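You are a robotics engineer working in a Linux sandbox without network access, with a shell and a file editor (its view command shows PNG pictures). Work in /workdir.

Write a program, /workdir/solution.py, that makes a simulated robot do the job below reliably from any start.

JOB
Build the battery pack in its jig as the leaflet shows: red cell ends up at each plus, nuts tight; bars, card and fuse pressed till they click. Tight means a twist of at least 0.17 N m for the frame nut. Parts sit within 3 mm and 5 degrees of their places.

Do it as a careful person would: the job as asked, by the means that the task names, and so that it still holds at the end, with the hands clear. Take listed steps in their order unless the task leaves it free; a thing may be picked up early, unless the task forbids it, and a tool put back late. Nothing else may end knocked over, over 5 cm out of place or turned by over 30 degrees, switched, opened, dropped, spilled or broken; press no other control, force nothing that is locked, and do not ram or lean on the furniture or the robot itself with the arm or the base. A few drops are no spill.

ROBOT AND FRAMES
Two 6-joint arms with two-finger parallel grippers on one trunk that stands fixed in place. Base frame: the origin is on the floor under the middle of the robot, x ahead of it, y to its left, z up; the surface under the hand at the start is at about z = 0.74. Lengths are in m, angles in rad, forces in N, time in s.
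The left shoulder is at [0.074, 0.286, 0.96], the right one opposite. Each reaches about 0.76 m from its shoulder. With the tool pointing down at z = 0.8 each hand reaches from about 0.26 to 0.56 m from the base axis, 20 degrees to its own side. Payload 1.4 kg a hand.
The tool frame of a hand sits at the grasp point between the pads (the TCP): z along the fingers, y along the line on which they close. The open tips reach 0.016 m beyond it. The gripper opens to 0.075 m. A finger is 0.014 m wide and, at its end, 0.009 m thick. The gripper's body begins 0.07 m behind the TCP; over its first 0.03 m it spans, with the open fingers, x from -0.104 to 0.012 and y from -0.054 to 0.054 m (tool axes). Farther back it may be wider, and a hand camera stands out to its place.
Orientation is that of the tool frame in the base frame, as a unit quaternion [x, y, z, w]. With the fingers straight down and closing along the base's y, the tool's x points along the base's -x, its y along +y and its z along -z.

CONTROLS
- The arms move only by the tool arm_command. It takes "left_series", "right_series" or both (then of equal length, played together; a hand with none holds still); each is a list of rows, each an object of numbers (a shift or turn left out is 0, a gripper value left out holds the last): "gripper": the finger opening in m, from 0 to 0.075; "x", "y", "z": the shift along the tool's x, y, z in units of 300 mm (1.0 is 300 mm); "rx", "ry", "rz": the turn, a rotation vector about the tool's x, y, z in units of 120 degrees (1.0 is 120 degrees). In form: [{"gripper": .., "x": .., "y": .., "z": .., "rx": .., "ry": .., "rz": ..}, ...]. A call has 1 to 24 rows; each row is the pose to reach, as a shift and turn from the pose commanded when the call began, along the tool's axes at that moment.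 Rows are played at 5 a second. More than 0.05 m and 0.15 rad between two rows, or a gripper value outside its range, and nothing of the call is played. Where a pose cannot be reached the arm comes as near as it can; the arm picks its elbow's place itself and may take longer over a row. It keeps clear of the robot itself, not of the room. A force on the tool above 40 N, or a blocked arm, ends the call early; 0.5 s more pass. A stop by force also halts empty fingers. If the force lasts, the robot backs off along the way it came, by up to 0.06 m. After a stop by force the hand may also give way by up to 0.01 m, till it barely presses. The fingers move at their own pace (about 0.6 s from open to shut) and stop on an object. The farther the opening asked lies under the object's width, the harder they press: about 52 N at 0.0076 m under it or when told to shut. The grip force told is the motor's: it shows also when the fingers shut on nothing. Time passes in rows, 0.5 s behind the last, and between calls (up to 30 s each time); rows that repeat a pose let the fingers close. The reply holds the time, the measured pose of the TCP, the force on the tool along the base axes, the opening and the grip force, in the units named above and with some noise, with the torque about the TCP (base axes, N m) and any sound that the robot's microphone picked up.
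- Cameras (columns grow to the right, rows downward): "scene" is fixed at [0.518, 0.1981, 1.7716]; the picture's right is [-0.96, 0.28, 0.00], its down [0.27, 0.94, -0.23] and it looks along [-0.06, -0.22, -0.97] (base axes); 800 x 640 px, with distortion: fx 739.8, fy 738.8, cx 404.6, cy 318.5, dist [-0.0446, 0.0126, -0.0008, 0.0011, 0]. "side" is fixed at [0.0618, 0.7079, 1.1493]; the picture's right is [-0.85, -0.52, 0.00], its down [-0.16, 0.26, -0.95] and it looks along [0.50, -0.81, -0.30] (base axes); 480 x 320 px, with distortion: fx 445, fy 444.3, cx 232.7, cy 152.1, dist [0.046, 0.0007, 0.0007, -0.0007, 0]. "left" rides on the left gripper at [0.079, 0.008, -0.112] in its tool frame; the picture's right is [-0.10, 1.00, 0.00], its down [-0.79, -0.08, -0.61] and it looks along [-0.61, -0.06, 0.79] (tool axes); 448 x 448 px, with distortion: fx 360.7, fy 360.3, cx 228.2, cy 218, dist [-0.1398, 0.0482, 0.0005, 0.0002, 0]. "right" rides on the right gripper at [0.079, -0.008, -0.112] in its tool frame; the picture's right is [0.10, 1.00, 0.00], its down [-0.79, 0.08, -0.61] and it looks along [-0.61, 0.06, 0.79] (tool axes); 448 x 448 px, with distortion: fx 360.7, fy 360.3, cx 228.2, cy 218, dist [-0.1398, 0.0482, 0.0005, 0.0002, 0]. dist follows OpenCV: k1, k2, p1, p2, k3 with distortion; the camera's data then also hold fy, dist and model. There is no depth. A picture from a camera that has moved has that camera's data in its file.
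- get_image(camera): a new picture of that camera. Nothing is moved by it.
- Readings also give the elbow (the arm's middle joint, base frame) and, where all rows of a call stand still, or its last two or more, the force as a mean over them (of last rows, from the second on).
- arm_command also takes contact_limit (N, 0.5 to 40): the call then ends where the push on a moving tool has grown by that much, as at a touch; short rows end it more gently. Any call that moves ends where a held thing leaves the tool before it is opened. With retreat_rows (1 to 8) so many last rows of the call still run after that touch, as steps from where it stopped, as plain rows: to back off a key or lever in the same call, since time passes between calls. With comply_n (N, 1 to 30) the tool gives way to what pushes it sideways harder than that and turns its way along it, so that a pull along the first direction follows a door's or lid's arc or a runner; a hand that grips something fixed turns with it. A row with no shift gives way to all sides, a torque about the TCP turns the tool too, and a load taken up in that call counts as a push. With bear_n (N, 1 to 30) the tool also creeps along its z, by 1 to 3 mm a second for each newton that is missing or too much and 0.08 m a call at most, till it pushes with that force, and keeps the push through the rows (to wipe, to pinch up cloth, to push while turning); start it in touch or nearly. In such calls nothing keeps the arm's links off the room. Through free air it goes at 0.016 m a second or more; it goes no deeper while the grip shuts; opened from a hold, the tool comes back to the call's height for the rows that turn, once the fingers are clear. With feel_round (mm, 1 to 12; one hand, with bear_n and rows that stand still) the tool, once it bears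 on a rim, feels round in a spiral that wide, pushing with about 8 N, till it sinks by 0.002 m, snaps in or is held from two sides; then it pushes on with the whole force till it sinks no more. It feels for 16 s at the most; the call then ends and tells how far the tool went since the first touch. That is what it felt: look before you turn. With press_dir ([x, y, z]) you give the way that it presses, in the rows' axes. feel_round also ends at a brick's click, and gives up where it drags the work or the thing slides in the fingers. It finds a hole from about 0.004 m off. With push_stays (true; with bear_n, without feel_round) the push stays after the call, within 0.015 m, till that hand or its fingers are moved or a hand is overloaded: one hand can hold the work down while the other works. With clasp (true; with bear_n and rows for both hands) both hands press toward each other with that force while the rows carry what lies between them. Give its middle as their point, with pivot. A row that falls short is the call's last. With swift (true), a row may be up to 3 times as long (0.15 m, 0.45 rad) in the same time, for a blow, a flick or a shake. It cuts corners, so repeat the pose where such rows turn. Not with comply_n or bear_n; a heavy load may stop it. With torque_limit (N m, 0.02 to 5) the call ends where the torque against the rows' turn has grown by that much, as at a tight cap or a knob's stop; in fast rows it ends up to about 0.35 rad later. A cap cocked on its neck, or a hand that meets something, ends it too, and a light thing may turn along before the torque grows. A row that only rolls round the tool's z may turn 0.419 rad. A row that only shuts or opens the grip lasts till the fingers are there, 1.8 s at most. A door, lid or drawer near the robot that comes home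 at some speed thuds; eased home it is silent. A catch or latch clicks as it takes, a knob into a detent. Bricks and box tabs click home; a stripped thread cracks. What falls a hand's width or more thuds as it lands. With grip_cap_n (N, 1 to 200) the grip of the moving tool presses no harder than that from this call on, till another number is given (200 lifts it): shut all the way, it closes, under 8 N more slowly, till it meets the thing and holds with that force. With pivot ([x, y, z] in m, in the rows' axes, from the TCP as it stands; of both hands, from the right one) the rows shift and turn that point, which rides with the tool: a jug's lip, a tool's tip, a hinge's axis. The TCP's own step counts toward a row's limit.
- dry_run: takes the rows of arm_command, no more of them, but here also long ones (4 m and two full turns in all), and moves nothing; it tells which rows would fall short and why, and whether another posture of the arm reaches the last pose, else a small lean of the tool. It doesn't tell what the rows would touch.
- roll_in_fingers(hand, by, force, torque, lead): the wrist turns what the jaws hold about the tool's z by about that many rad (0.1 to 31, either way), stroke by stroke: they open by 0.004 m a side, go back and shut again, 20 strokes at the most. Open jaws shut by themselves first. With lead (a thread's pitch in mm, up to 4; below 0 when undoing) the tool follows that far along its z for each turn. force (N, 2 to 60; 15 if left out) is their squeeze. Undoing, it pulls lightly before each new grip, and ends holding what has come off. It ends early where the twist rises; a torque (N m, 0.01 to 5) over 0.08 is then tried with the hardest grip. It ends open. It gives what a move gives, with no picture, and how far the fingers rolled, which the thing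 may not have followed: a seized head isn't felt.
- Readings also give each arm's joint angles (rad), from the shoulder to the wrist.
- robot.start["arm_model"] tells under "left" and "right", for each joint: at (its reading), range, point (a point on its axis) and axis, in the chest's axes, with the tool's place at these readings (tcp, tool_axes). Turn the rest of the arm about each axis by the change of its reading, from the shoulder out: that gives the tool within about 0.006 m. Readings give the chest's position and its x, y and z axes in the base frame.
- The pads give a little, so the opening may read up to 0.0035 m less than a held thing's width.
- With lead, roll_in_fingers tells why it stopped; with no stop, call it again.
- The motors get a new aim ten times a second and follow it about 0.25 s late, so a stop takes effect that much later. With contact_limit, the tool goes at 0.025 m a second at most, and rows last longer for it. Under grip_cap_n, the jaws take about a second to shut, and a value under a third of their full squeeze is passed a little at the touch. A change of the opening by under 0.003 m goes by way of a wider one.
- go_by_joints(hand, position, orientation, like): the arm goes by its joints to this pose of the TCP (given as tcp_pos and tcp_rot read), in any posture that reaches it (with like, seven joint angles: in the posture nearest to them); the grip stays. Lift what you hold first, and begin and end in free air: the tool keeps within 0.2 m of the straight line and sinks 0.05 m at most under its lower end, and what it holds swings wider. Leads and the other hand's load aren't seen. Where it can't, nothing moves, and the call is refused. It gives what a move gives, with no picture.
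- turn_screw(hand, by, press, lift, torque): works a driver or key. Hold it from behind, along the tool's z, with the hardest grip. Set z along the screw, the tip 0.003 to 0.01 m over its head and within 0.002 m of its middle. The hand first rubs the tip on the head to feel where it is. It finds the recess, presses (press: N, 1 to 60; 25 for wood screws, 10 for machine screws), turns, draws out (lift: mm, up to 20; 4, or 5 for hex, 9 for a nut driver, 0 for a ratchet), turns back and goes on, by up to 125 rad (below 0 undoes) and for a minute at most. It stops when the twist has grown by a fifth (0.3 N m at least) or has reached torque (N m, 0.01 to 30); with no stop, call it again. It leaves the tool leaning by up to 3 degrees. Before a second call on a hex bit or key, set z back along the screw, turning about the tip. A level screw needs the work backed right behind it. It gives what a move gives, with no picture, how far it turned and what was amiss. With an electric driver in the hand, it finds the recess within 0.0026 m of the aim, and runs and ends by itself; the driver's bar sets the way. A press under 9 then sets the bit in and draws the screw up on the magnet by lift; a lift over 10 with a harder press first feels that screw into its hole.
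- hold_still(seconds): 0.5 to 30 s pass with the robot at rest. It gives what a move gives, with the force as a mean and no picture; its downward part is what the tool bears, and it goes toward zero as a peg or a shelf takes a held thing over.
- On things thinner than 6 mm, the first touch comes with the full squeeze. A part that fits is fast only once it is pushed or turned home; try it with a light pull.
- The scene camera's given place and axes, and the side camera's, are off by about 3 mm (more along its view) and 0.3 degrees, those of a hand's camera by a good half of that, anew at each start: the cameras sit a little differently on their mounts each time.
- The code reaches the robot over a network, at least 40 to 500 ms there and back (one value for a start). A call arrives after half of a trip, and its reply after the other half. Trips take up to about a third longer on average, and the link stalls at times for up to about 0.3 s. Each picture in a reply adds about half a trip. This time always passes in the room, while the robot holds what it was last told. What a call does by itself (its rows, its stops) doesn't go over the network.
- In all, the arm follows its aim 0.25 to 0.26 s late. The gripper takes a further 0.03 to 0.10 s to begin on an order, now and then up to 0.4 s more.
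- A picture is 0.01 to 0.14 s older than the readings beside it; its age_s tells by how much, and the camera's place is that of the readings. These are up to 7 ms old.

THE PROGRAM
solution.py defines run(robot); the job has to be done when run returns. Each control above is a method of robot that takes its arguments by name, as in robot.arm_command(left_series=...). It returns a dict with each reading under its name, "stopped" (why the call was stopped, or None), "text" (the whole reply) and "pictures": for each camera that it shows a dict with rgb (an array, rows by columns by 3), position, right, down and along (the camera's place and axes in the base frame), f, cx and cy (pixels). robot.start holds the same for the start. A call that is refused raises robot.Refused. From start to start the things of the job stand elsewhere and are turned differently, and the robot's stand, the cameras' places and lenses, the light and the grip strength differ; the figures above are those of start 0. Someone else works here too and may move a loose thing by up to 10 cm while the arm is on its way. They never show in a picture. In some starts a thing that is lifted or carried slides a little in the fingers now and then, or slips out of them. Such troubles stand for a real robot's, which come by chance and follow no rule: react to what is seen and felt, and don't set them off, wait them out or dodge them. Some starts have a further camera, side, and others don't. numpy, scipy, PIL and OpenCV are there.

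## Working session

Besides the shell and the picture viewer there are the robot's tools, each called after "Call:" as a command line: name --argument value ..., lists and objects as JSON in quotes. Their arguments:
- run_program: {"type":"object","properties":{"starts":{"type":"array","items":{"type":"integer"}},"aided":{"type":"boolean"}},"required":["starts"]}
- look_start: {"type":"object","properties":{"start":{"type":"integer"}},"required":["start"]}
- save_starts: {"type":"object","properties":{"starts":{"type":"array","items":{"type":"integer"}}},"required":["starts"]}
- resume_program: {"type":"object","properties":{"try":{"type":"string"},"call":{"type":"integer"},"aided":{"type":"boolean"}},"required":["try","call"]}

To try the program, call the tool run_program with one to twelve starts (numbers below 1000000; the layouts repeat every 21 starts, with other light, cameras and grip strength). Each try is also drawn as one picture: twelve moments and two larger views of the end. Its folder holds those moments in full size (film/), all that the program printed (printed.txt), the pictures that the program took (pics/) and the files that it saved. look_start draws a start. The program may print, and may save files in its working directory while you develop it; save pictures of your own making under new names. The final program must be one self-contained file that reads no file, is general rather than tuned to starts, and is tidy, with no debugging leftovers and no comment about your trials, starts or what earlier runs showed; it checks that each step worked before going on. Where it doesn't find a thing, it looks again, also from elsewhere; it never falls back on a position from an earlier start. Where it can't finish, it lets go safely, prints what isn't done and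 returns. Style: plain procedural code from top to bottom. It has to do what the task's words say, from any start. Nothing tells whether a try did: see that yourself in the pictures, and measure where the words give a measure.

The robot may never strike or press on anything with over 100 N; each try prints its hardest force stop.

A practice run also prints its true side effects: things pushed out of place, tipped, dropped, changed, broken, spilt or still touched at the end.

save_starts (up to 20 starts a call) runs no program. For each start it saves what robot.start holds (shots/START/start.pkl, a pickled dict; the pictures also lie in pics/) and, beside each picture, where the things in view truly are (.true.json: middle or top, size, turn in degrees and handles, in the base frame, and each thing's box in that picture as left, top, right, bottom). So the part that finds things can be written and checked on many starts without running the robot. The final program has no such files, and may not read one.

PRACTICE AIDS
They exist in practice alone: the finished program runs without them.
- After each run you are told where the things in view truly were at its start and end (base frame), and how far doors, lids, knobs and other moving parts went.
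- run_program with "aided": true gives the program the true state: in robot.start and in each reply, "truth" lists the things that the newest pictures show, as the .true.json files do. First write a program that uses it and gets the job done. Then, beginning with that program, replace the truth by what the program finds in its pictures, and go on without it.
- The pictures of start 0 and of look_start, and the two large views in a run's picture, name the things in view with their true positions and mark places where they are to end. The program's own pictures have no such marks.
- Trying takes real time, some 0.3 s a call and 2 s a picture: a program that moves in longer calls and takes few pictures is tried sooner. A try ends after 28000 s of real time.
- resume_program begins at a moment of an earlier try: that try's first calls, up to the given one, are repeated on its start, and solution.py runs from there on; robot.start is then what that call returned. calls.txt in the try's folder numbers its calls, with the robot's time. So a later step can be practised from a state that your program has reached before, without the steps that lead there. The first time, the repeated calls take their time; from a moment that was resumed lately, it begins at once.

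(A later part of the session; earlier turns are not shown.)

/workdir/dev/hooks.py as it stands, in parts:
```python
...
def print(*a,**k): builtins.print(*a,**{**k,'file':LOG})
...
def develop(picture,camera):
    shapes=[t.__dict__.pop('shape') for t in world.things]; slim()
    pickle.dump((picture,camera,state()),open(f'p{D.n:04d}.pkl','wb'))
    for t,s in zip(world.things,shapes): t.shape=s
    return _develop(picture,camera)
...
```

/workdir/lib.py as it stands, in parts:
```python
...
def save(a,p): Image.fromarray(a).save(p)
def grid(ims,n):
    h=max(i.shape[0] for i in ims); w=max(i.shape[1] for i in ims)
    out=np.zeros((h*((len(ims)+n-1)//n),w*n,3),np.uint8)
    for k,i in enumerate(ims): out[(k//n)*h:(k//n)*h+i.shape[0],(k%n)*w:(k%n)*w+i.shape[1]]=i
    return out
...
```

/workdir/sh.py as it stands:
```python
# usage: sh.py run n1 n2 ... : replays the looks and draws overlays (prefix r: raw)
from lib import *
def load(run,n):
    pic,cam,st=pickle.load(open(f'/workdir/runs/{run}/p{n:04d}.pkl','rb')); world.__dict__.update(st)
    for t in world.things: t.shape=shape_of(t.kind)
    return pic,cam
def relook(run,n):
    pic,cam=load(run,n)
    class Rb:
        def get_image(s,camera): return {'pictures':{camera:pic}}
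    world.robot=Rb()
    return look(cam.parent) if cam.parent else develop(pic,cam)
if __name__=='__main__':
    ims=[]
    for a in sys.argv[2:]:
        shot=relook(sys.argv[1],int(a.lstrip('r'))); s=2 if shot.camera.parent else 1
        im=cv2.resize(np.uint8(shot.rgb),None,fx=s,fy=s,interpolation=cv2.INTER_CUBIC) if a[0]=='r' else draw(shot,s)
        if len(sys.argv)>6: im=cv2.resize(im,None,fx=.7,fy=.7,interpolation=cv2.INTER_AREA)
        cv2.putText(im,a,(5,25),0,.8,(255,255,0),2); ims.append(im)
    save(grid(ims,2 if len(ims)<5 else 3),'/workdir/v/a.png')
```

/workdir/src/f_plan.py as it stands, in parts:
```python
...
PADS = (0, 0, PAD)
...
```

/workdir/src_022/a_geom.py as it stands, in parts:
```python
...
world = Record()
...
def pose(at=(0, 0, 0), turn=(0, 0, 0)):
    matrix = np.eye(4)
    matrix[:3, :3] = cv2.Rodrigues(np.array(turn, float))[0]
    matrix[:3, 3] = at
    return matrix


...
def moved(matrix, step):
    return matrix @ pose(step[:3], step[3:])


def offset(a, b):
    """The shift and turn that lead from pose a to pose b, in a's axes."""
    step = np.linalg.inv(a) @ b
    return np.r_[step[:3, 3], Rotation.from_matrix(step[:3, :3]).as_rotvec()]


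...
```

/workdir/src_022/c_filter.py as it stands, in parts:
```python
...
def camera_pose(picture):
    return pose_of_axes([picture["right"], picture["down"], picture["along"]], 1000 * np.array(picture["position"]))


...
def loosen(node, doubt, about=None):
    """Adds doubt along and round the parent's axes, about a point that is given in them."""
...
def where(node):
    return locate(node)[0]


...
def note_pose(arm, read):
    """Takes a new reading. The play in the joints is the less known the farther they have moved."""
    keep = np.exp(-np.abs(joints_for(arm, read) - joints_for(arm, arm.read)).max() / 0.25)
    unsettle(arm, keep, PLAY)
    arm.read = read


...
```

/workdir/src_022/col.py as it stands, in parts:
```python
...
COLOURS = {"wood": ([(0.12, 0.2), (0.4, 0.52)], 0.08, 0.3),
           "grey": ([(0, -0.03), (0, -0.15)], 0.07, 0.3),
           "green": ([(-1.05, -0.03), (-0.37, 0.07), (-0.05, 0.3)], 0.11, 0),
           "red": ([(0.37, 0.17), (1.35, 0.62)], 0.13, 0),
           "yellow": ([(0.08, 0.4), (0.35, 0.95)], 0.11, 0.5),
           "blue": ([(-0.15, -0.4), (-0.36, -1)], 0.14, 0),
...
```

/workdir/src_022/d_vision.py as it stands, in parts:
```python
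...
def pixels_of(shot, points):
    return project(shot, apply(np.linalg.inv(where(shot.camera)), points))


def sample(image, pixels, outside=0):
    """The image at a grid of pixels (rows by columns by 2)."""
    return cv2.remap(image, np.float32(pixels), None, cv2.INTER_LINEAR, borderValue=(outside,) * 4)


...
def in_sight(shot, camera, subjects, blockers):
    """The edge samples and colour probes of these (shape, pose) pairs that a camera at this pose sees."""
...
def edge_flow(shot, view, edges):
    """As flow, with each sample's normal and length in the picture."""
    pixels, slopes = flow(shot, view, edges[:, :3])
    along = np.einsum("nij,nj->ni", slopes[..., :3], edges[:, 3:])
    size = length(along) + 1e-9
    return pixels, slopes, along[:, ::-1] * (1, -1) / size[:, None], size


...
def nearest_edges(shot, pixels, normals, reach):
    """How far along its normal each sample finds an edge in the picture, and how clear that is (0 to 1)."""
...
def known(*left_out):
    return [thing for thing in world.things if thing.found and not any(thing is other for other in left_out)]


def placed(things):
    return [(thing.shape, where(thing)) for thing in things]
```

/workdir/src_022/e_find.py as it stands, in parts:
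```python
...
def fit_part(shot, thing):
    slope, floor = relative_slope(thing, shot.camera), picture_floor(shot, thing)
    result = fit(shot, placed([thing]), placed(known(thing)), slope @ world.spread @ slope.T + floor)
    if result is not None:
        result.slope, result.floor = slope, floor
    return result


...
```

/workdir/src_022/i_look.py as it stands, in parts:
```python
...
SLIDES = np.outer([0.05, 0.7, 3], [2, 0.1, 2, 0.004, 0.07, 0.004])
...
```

View /workdir/v/a.png

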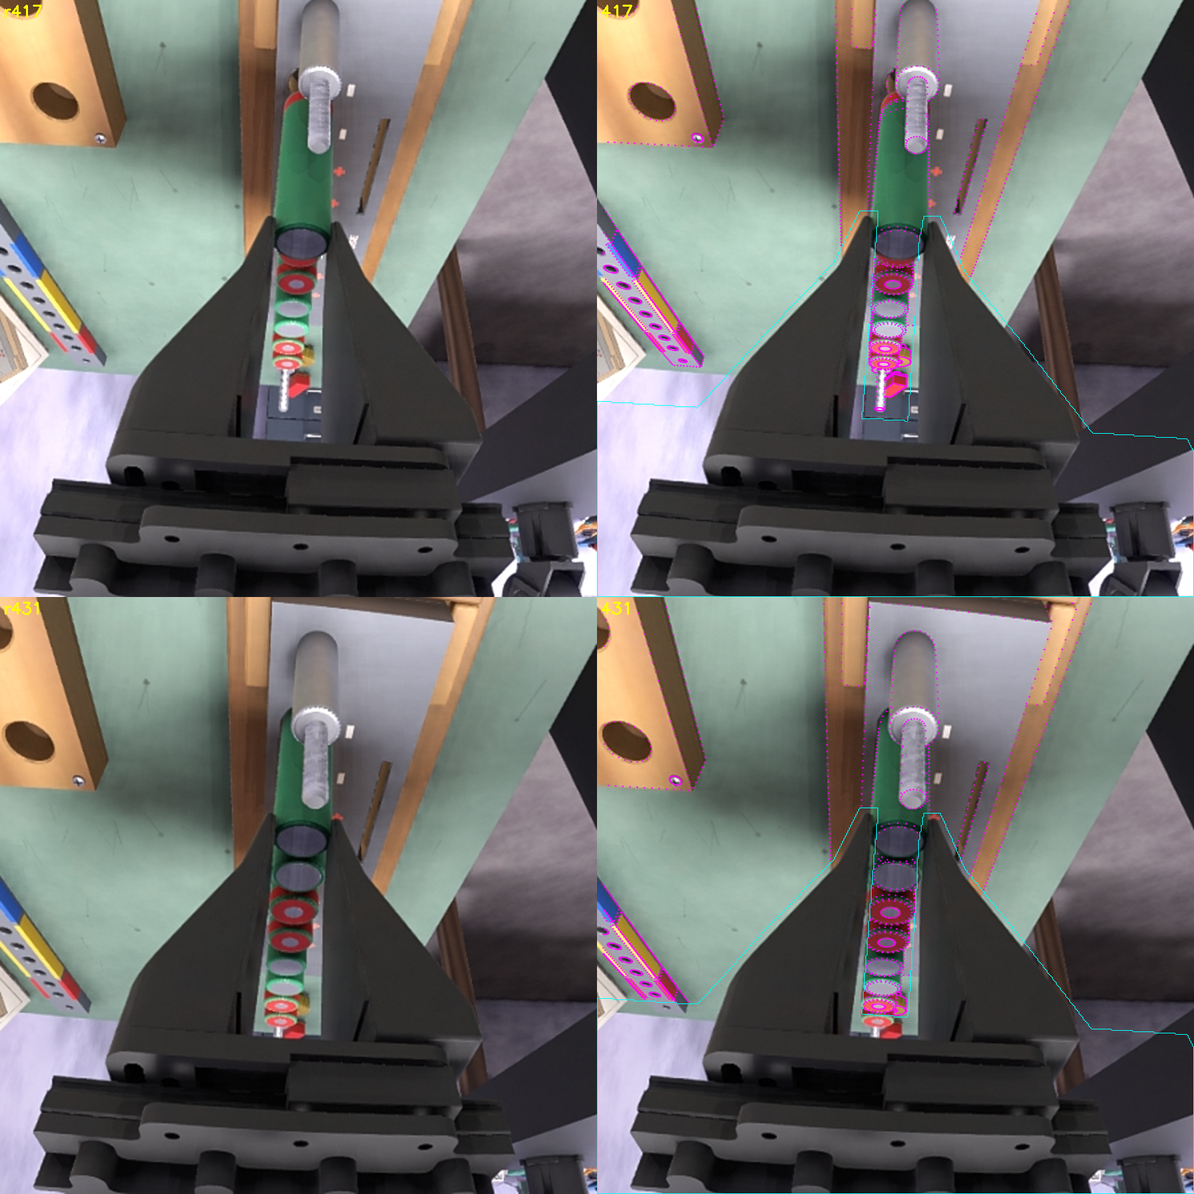

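```bash
cd /workdir; cat > s1.py <<'EOF'
from sh import *
import re
runs=sys.argv[1:]
for run in runs:
    L=open(f'runs/{run}/log.txt').read().split('\n'); out=[]
    for i,l in enumerate(L):
        if 'SEAT nut' in l: break
        if 'SLID' in l:
            n=int(next(m for m in L[i:] if ' look ' in m).split()[0]); pic,cam=load(run,n); arm=cam.parent; t=arm.held
            note_pose(arm,camera_pose(pic)@np.linalg.inv(arm.mount)); shot=develop(pic,cam); b=world.spread.copy(); q=[]
            for d in SLIDES:
                loosen(t,d,PADS); r=fit_part(shot,t); world.spread=b.copy()
                m=offset(np.eye(4),np.linalg.inv(pose(PADS))@moved(t.local,r.motion)@np.linalg.inv(t.local)@pose(PADS))
                q.append(f'{r.support:.2f}/{r.colour:.2f}'+(f'[{m[0]:.1f} {m[2]:.1f} {m[4]*57.3:.0f}]' if d[0]>.5 else ''))
            print(run[-2:],n,t.kind[:5],'FIRST' if 'AIM' in L[i-1] and not any('look' in m for m in L[i-4:i]) else '     ',*q)
EOF
OMP_NUM_THREADS=1 python s1.py 022_start{63,66,67,70,71,80} 023_start{67,85,86}
```

```text
63 92 plus        0.69/0.66 0.76/0.66[-0.7 1.0 0] 0.87/0.64[0.9 -1.0 3]
63 144 plus        0.80/0.61 0.87/0.62[-0.6 1.0 1] 0.88/0.76[-0.6 1.1 2]
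63 253 minus       0.48/0.44 0.55/0.45[-0.9 0.1 -2] 0.52/0.44[-2.7 2.8 4]
63 267 minus       0.37/0.43 0.37/0.43[-0.3 0.1 -1] 0.57/0.40[-0.7 1.7 2]
63 285 minus       0.52/0.33 0.52/0.32[-0.6 0.3 3] 0.65/0.42[-8.8 -4.0 4]
63 289 minus       0.54/0.33 0.58/0.34[1.6 -1.0 -1] 0.63/0.39[9.2 2.2 -2]
63 411 frame       0.45/0.80 0.88/0.89[-0.4 -0.7 2] 0.89/0.89[-0.4 -0.6 2]
63 442 nut       0.33/0.89 0.76/0.87[-0.6 -2.5 0] 0.73/0.86[0.1 -3.5 1]
63 1227 nut       0.38/0.80 0.76/0.86[0.2 2.1 2] 0.80/0.87[-0.6 3.4 2]
66 179 plus        0.71/0.74 0.81/0.74[0.8 -1.2 1] 0.81/0.73[1.4 -2.0 2]
66 292 minus       0.54/0.35 0.50/0.35[0.1 0.0 0] 0.49/0.55[-9.1 -6.0 3]
66 297 minus       0.53/0.35 0.70/0.47[-3.4 -0.7 3] 0.68/0.46[-4.1 0.8 7]
66 329 minus       0.56/0.31 0.56/0.28[-0.5 0.1 4] 0.52/0.49[-11.6 -3.8 3]
66 334 minus       0.58/0.25 0.65/0.64[-2.7 -3.3 3] 0.46/0.63[9.1 6.9 -13]
66 358 minus       0.66/0.42 0.82/0.42[0.3 0.8 2] 0.83/0.42[0.4 0.8 2]
66 417 minus FIRST 0.48/0.33 0.69/0.44[2.7 3.1 -5] 0.75/0.55[-0.9 10.6 3]
66 450 minus       0.67/0.52 0.76/0.52[0.2 0.9 4] 0.79/0.50[-0.6 2.8 5]
66 460 minus       0.59/0.51 0.71/0.51[-1.3 0.8 -3] 0.72/0.51[-6.5 11.8 -1]
66 480 minus       0.54/0.48 0.65/0.47[-0.4 1.3 4] 0.66/0.51[-0.8 -1.3 -5]
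66 494 minus       0.46/0.55 0.73/0.78[1.5 -0.9 8] 0.79/0.75[2.5 -1.3 7]
67 295 minus       0.57/0.67 0.55/0.67[-0.4 0.6 -1] 0.69/0.68[-2.7 3.8 -2]
67 300 minus       0.52/0.59 0.52/0.58[-0.2 0.1 1] 0.69/0.55[4.4 -6.4 3]
67 401 nut FIRST 0.12/0.83 0.89/0.87[2.6 0.5 -5] 0.93/0.86[2.6 0.5 -5]
67 411 nut       0.42/0.85 0.84/0.87[-0.6 -1.0 2] 0.88/0.87[-0.7 -0.8 1]
67 513 nut FIRST 0.65/0.79 0.82/0.80[1.3 -0.9 -6] 0.73/0.76[3.9 -4.4 -4]
70 333 minus       0.72/0.25 0.74/0.25[-0.5 0.6 1] 0.67/0.24[-1.4 1.4 4]
70 390 minus FIRST 0.62/0.24 0.78/0.26[-2.8 -1.4 0] 0.71/0.26[-2.2 -1.4 -1]
70 401 minus       0.57/0.31 0.76/0.38[-0.1 -0.1 -1] 0.54/0.41[-1.9 3.1 -1]
70 478 nut FIRST 0.42/0.73 0.52/0.81[3.0 -0.3 -5] 0.42/0.80[-2.2 3.8 -25]
70 492 nut       0.56/0.73 0.76/0.77[-2.1 0.2 -5] 0.83/0.77[-2.7 0.9 -7]
70 494 nut       0.76/0.81 0.86/0.81[0.0 -0.2 -2] 0.88/0.80[0.0 -0.4 -2]
70 531 nut       0.76/0.73 0.82/0.73[0.0 -0.1 -2] 0.86/0.73[0.0 -0.3 -3]
70 555 nut       0.73/0.52 0.79/0.52[0.7 -0.8 -2] 0.89/0.52[-0.6 0.3 -8]
70 671 nut       0.65/0.94 0.70/0.94[-0.9 0.3 -3] 0.80/0.94[-1.7 1.4 -5]
71 47 holde       0.65/0.86 0.75/0.88[0.0 -0.2 -1] 0.65/0.85[0.3 -0.2 -0]
71 284 minus       0.60/0.36 0.54/0.37[0.1 0.0 1] 0.62/0.64[-9.2 -6.1 4]
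71 291 minus       0.40/0.36 0.63/0.31[-0.5 -1.5 5] 0.71/0.35[7.3 -0.4 7]
71 307 minus       0.40/0.24 0.61/0.24[4.4 0.8 4] 0.61/0.50[3.3 9.0 11]
71 360 minus       0.57/0.49 0.71/0.49[-1.4 1.0 -2] 0.72/0.49[-2.3 2.8 -0]
71 486 nut FIRST 0.41/0.81 0.76/0.85[0.3 -0.5 10] 0.89/0.85[1.2 -1.6 13]
71 544 nut FIRST 0.74/0.88 0.84/0.88[-2.3 0.6 1] 0.86/0.89[-3.2 1.9 0]
71 601 nut FIRST 0.80/0.88 0.83/0.88[-0.3 1.3 -0] 0.90/0.88[-0.7 1.9 -1]
80 176 plus        0.76/0.71 0.74/0.70[-0.3 0.4 -0] 0.87/0.71[-1.2 1.7 -0]
80 347 frame       0.11/0.36 0.47/0.81[0.1 1.5 6] 0.69/0.91[-1.2 1.0 5]
80 429 nut FIRST 0.49/0.92 0.58/0.92[2.1 0.3 0] 0.56/0.92[2.6 -0.5 3]
80 473 nut FIRST 0.33/0.80 0.87/0.87[-0.6 1.8 14] 0.83/0.88[-0.5 1.5 15]
86 72 nut FIRST 0.70/0.84 0.71/0.84[-0.3 0.5 3] 0.81/0.84[-0.4 0.6 3]
86 82 nut       0.53/0.83 0.82/0.87[-0.2 1.4 3] 0.85/0.88[-0.3 1.6 3]
```

```bash
cd /workdir; cat > s2.py <<'EOF'
from sh import *
ims=[]
for a in sys.argv[1:]:
    run,n=a.split(':'); run=glob.glob(f'runs/0*_start{run}')[-1][5:] if '_' not in run else run
    if not os.path.exists(f'runs/{run}/p{int(n):04d}.pkl'): run=sorted(glob.glob(f'runs/*start{a.split(":")[0]}/p{int(n):04d}.pkl'))[0].split('/')[1]
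    pic,cam=load(run,int(n)); arm=cam.parent; t=arm.held
    note_pose(arm,camera_pose(pic)@np.linalg.inv(arm.mount)); shot=develop(pic,cam)
    loosen(t,SLIDES[0],PADS); r=fit_part(shot,t); P=moved(where(t),r.motion)
    sg=in_sight(shot,where(cam),[(t.shape,P)],[(t.shape,P)]+placed(known(t)))
    px,_,nm,_=edge_flow(shot,np.linalg.inv(where(cam)),sg.edges); miss,f=nearest_edges(shot,px,nm,2)
    x0,y0,s=178,50,4
    im=cv2.resize(np.uint8(255*(shot.rgb[y0:y0+170,x0:x0+90]/255)**.7),None,fx=s,fy=s,interpolation=cv2.INTER_CUBIC); raw=im.copy()
    for p,m,k in zip(px,miss,f): cv2.circle(im,tuple(np.round((p-(x0,y0)+.5)*s-.5).astype(int)),2,(255,255,0) if k>.5 and abs(m)<1 else (255,0,255),-1)
    ims+=[raw,im]
    pp=pixels_of(shot,sg.probes)
    print(a,r.support,r.colour,[(list(COLOURS)[c],(sg.colours==c).sum(),np.median(sample(shot.tint,pp[None,sg.colours==c])[0],0),np.median(sample(shot.rgb,pp[None,sg.colours==c])[0],0)) for c in set(sg.colours)])
save(grid(ims,4),'v/a.png')
EOF
OMP_NUM_THREADS=1 python s2.py 022_start66:417 022_start66:292 022_start71:284 022_start70:333
```

```text
022_start66:417 0.47996693539827434 0.32616023585432025 [('silver', np.int64(43), array([0.21, 0.22], dtype=float32), array([83.31, 63.2 , 60.5 ], dtype=float32)), ('green', np.int64(82), array([-0.57,  0.03], dtype=float32), array([ 52.52, 103.38,  75.57], dtype=float32)), ('red', np.int64(3), array([-0.49,  0.08], dtype=float32), array([49.31, 87.05, 61.31], dtype=float32))]
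022_start66:292 0.5376791656519738 0.35151370772798624 [('silver', np.int64(42), array([ 0.06, -0.21], dtype=float32), array([63.53, 61.55, 78.32], dtype=float32)), ('green', np.int64(5), array([-0.38,  0.09], dtype=float32), array([10.  , 22.74, 15.18], dtype=float32))]
022_start71:284 0.5995263247933363 0.3630736597348165 [('silver', np.int64(42), array([ 0.09, -0.18], dtype=float32), array([68.72, 65.84, 91.87], dtype=float32)), ('green', np.int64(4), array([-0.2 ,  0.08], dtype=float32), array([12.7 , 20.95, 17.44], dtype=float32))]
022_start70:333 0.7175235548369765 0.24873686406929596 [('silver', np.int64(42), array([ 0.06, -0.26], dtype=float32), array([49.59, 48.97, 70.5 ], dtype=float32)), ('green', np.int64(48), array([-0.47,  0.1 ], dtype=float32), array([46.33, 85.76, 61.35], dtype=float32))]
```

View /workdir/v/a.png

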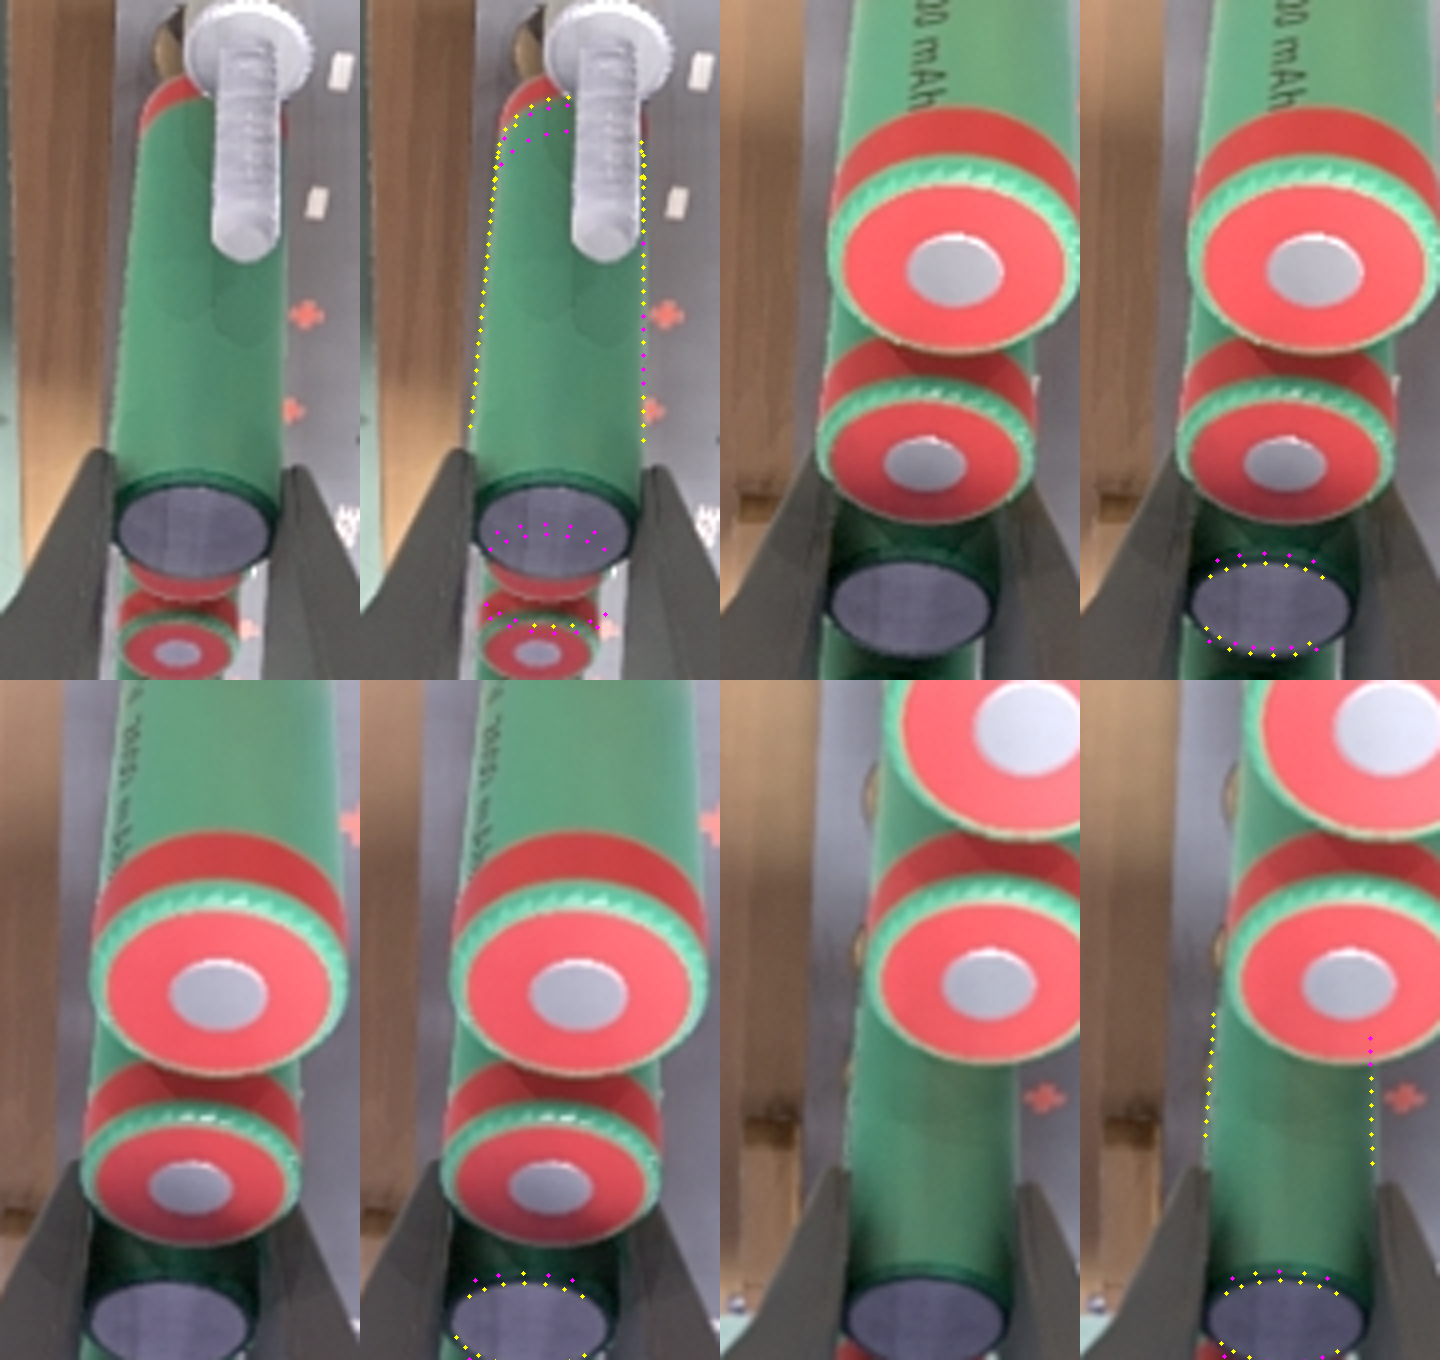

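```bash
cd /workdir; for d in runs/019* runs/02*; do f=$d/log.txt; [ -f $f ] && echo "$(basename $d) $(grep -m1 '^PICK holder' $f | sed 's/PICK holder \(.\).*pitch \([-0-9/]*\).*/\1 \2/') n$(grep -c 'in? False holder' $f) $(grep -B3 -m1 'in? True holder' $f | grep -m1 'lower holder' | sed 's/ *lower holder//') $(grep 'in? True holder' $f | sed -n 2p | sed 's/.*out [-0-9.]*//')"; done; grep -h "in? .* frame" runs/02[23]*/log.txt | head -20 | sed 's/ *in? //' | paste - - -
```

```text
019_start21 l 22/22 n0  
019_start23 l 7/8 n0  
019_start26 l 15/15 n0  
019_start44 l 7/8 n0  
020_start42 l 22/23 n1  [-1.3 1.0 1.7] -> [-1.4 1.0 0.9][0.4 0.3 0.1]  [-0.1 0.8 0.6][0.1 -0.1 0.0]
020_start44 l 7/8 n0   [-0.4 -1.3 0.4][0.2 0.4 0.3]
020_start45 l 15/15 n1   [0.8 -0.5 0.7][-0.0 0.2 0.0]
020_start47 l 15/15 n3  [-0.1 1.4 3.6] -> [0.3 1.1 0.9][0.1 0.1 0.0]  [-0.7 0.1 0.6][0.1 0.3 -0.1]
020_start49 l 15/15 n1   [0.8 0.7 0.8][-0.0 0.0 0.0]
020_start52 l 15/15 n0  [-0.6 0.4 2.0] -> [-0.3 0.5 0.2][0.2 0.1 0.1]  [0.4 0.3 0.6][0.1 0.2 0.1]
021_start50 l 20/20 n0   [-1.1 1.6 0.5][0.0 0.8 0.1]
021_start56 r 20/20 n1   [0.2 0.1 0.8][0.1 0.6 -0.1]
022_start63 l 25/25 n0  [-0.3 -0.2 2.3] -> [-0.5 -0.1 1.3][0.3 -0.1 -0.1]  [-0.6 0.2 0.6][0.1 -0.1 0.0]
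022_start66 l 20/20 n8  [-2.6 2.4 8.5] -> [-3.3 1.2 0.1][-0.1 0.3 -0.3]  [-0.4 1.6 0.6][-0.0 0.1 -0.1]
022_start67 l 15/15 n0  [0.3 0.1 3.2] -> [0.5 -0.3 0.9][-0.1 -0.0 0.2]  [-0.2 -0.2 0.5][0.0 0.3 0.2]
022_start70 l 15/15 n13  [1.0 -0.2 3.1] -> [0.5 0.2 1.3][-0.1 -0.8 -0.2]  [-0.2 1.4 0.6][0.1 0.2 -0.1]
022_start71 l 20/20 n8  [-2.0 2.4 9.0] -> [-1.7 0.9 0.7][0.1 0.3 0.1]  [-0.8 0.6 0.6][0.1 0.3 0.1]
022_start80 l 10/10 n8  [-1.4 1.3 1.8] -> [-1.7 1.6 0.4][0.1 0.0 0.0]  [-0.9 1.2 0.7][0.1 0.8 0.0]
023_start67 l 15/15 n14  [0.4 0.5 2.4] -> [-0.4 -0.4 0.9][0.0 -0.3 -0.1]  [-0.6 1.1 0.5][0.1 0.3 0.2]
023_start85 l 10/10 n0  [-0.0 -0.2 2.7] -> [-0.1 -0.5 0.3][0.1 -0.1 -0.1]  [0.7 -0.0 0.4][0.0 0.6 0.1]
023_start86 l 10/10 n0  [-0.3 -0.2 9.1] -> [-0.0 0.5 0.8][0.2 0.3 0.3]  [0.5 -0.1 0.6][-0.1 0.3 0.1]
True frame out -0.8 [0.2 -1.2 -1.2][-0.1 -0.5 -0.3]	True frame out -0.9 [0.1 -1.3 -1.5][-0.3 -0.3 -0.3]	True frame out 2.1 [-0.2 0.0 0.4][0.8 -0.2 0.2]
True frame out -0.7 [-0.3 -0.2 -1.1][0.1 0.7 0.1]	True frame out 1.3 [-0.7 -0.4 0.9][0.1 0.1 -0.0]	True frame out -0.8 [-0.8 -0.0 -1.3][-0.2 0.3 0.1]
True frame out -0.4 [-0.1 -1.2 -0.5][-0.0 -0.2 0.0]	True frame out -1.5 [-0.0 -0.9 -2.0][-0.1 -0.8 -0.0]	True frame out -0.5 [0.7 -3.5 -0.9][-0.1 0.5 0.2]
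True frame out -0.9 [0.4 -4.0 -1.3][-0.0 1.1 0.1]	True frame out 0.9 [0.3 -0.2 0.3][0.3 0.1 0.2]	True frame out -0.7 [0.4 -0.2 -1.0][-0.1 -0.4 0.1]
True frame out 0.8 [-0.5 0.6 0.0][0.4 -0.1 -0.1]	True frame out 0.0 [-0.2 0.7 -0.6][0.1 -1.8 -0.1]	True frame out 0.7 [0.2 0.6 0.3][0.1 0.2 0.2]
True frame out -0.6 [0.1 0.8 -1.0][0.0 -1.3 0.1]		
```

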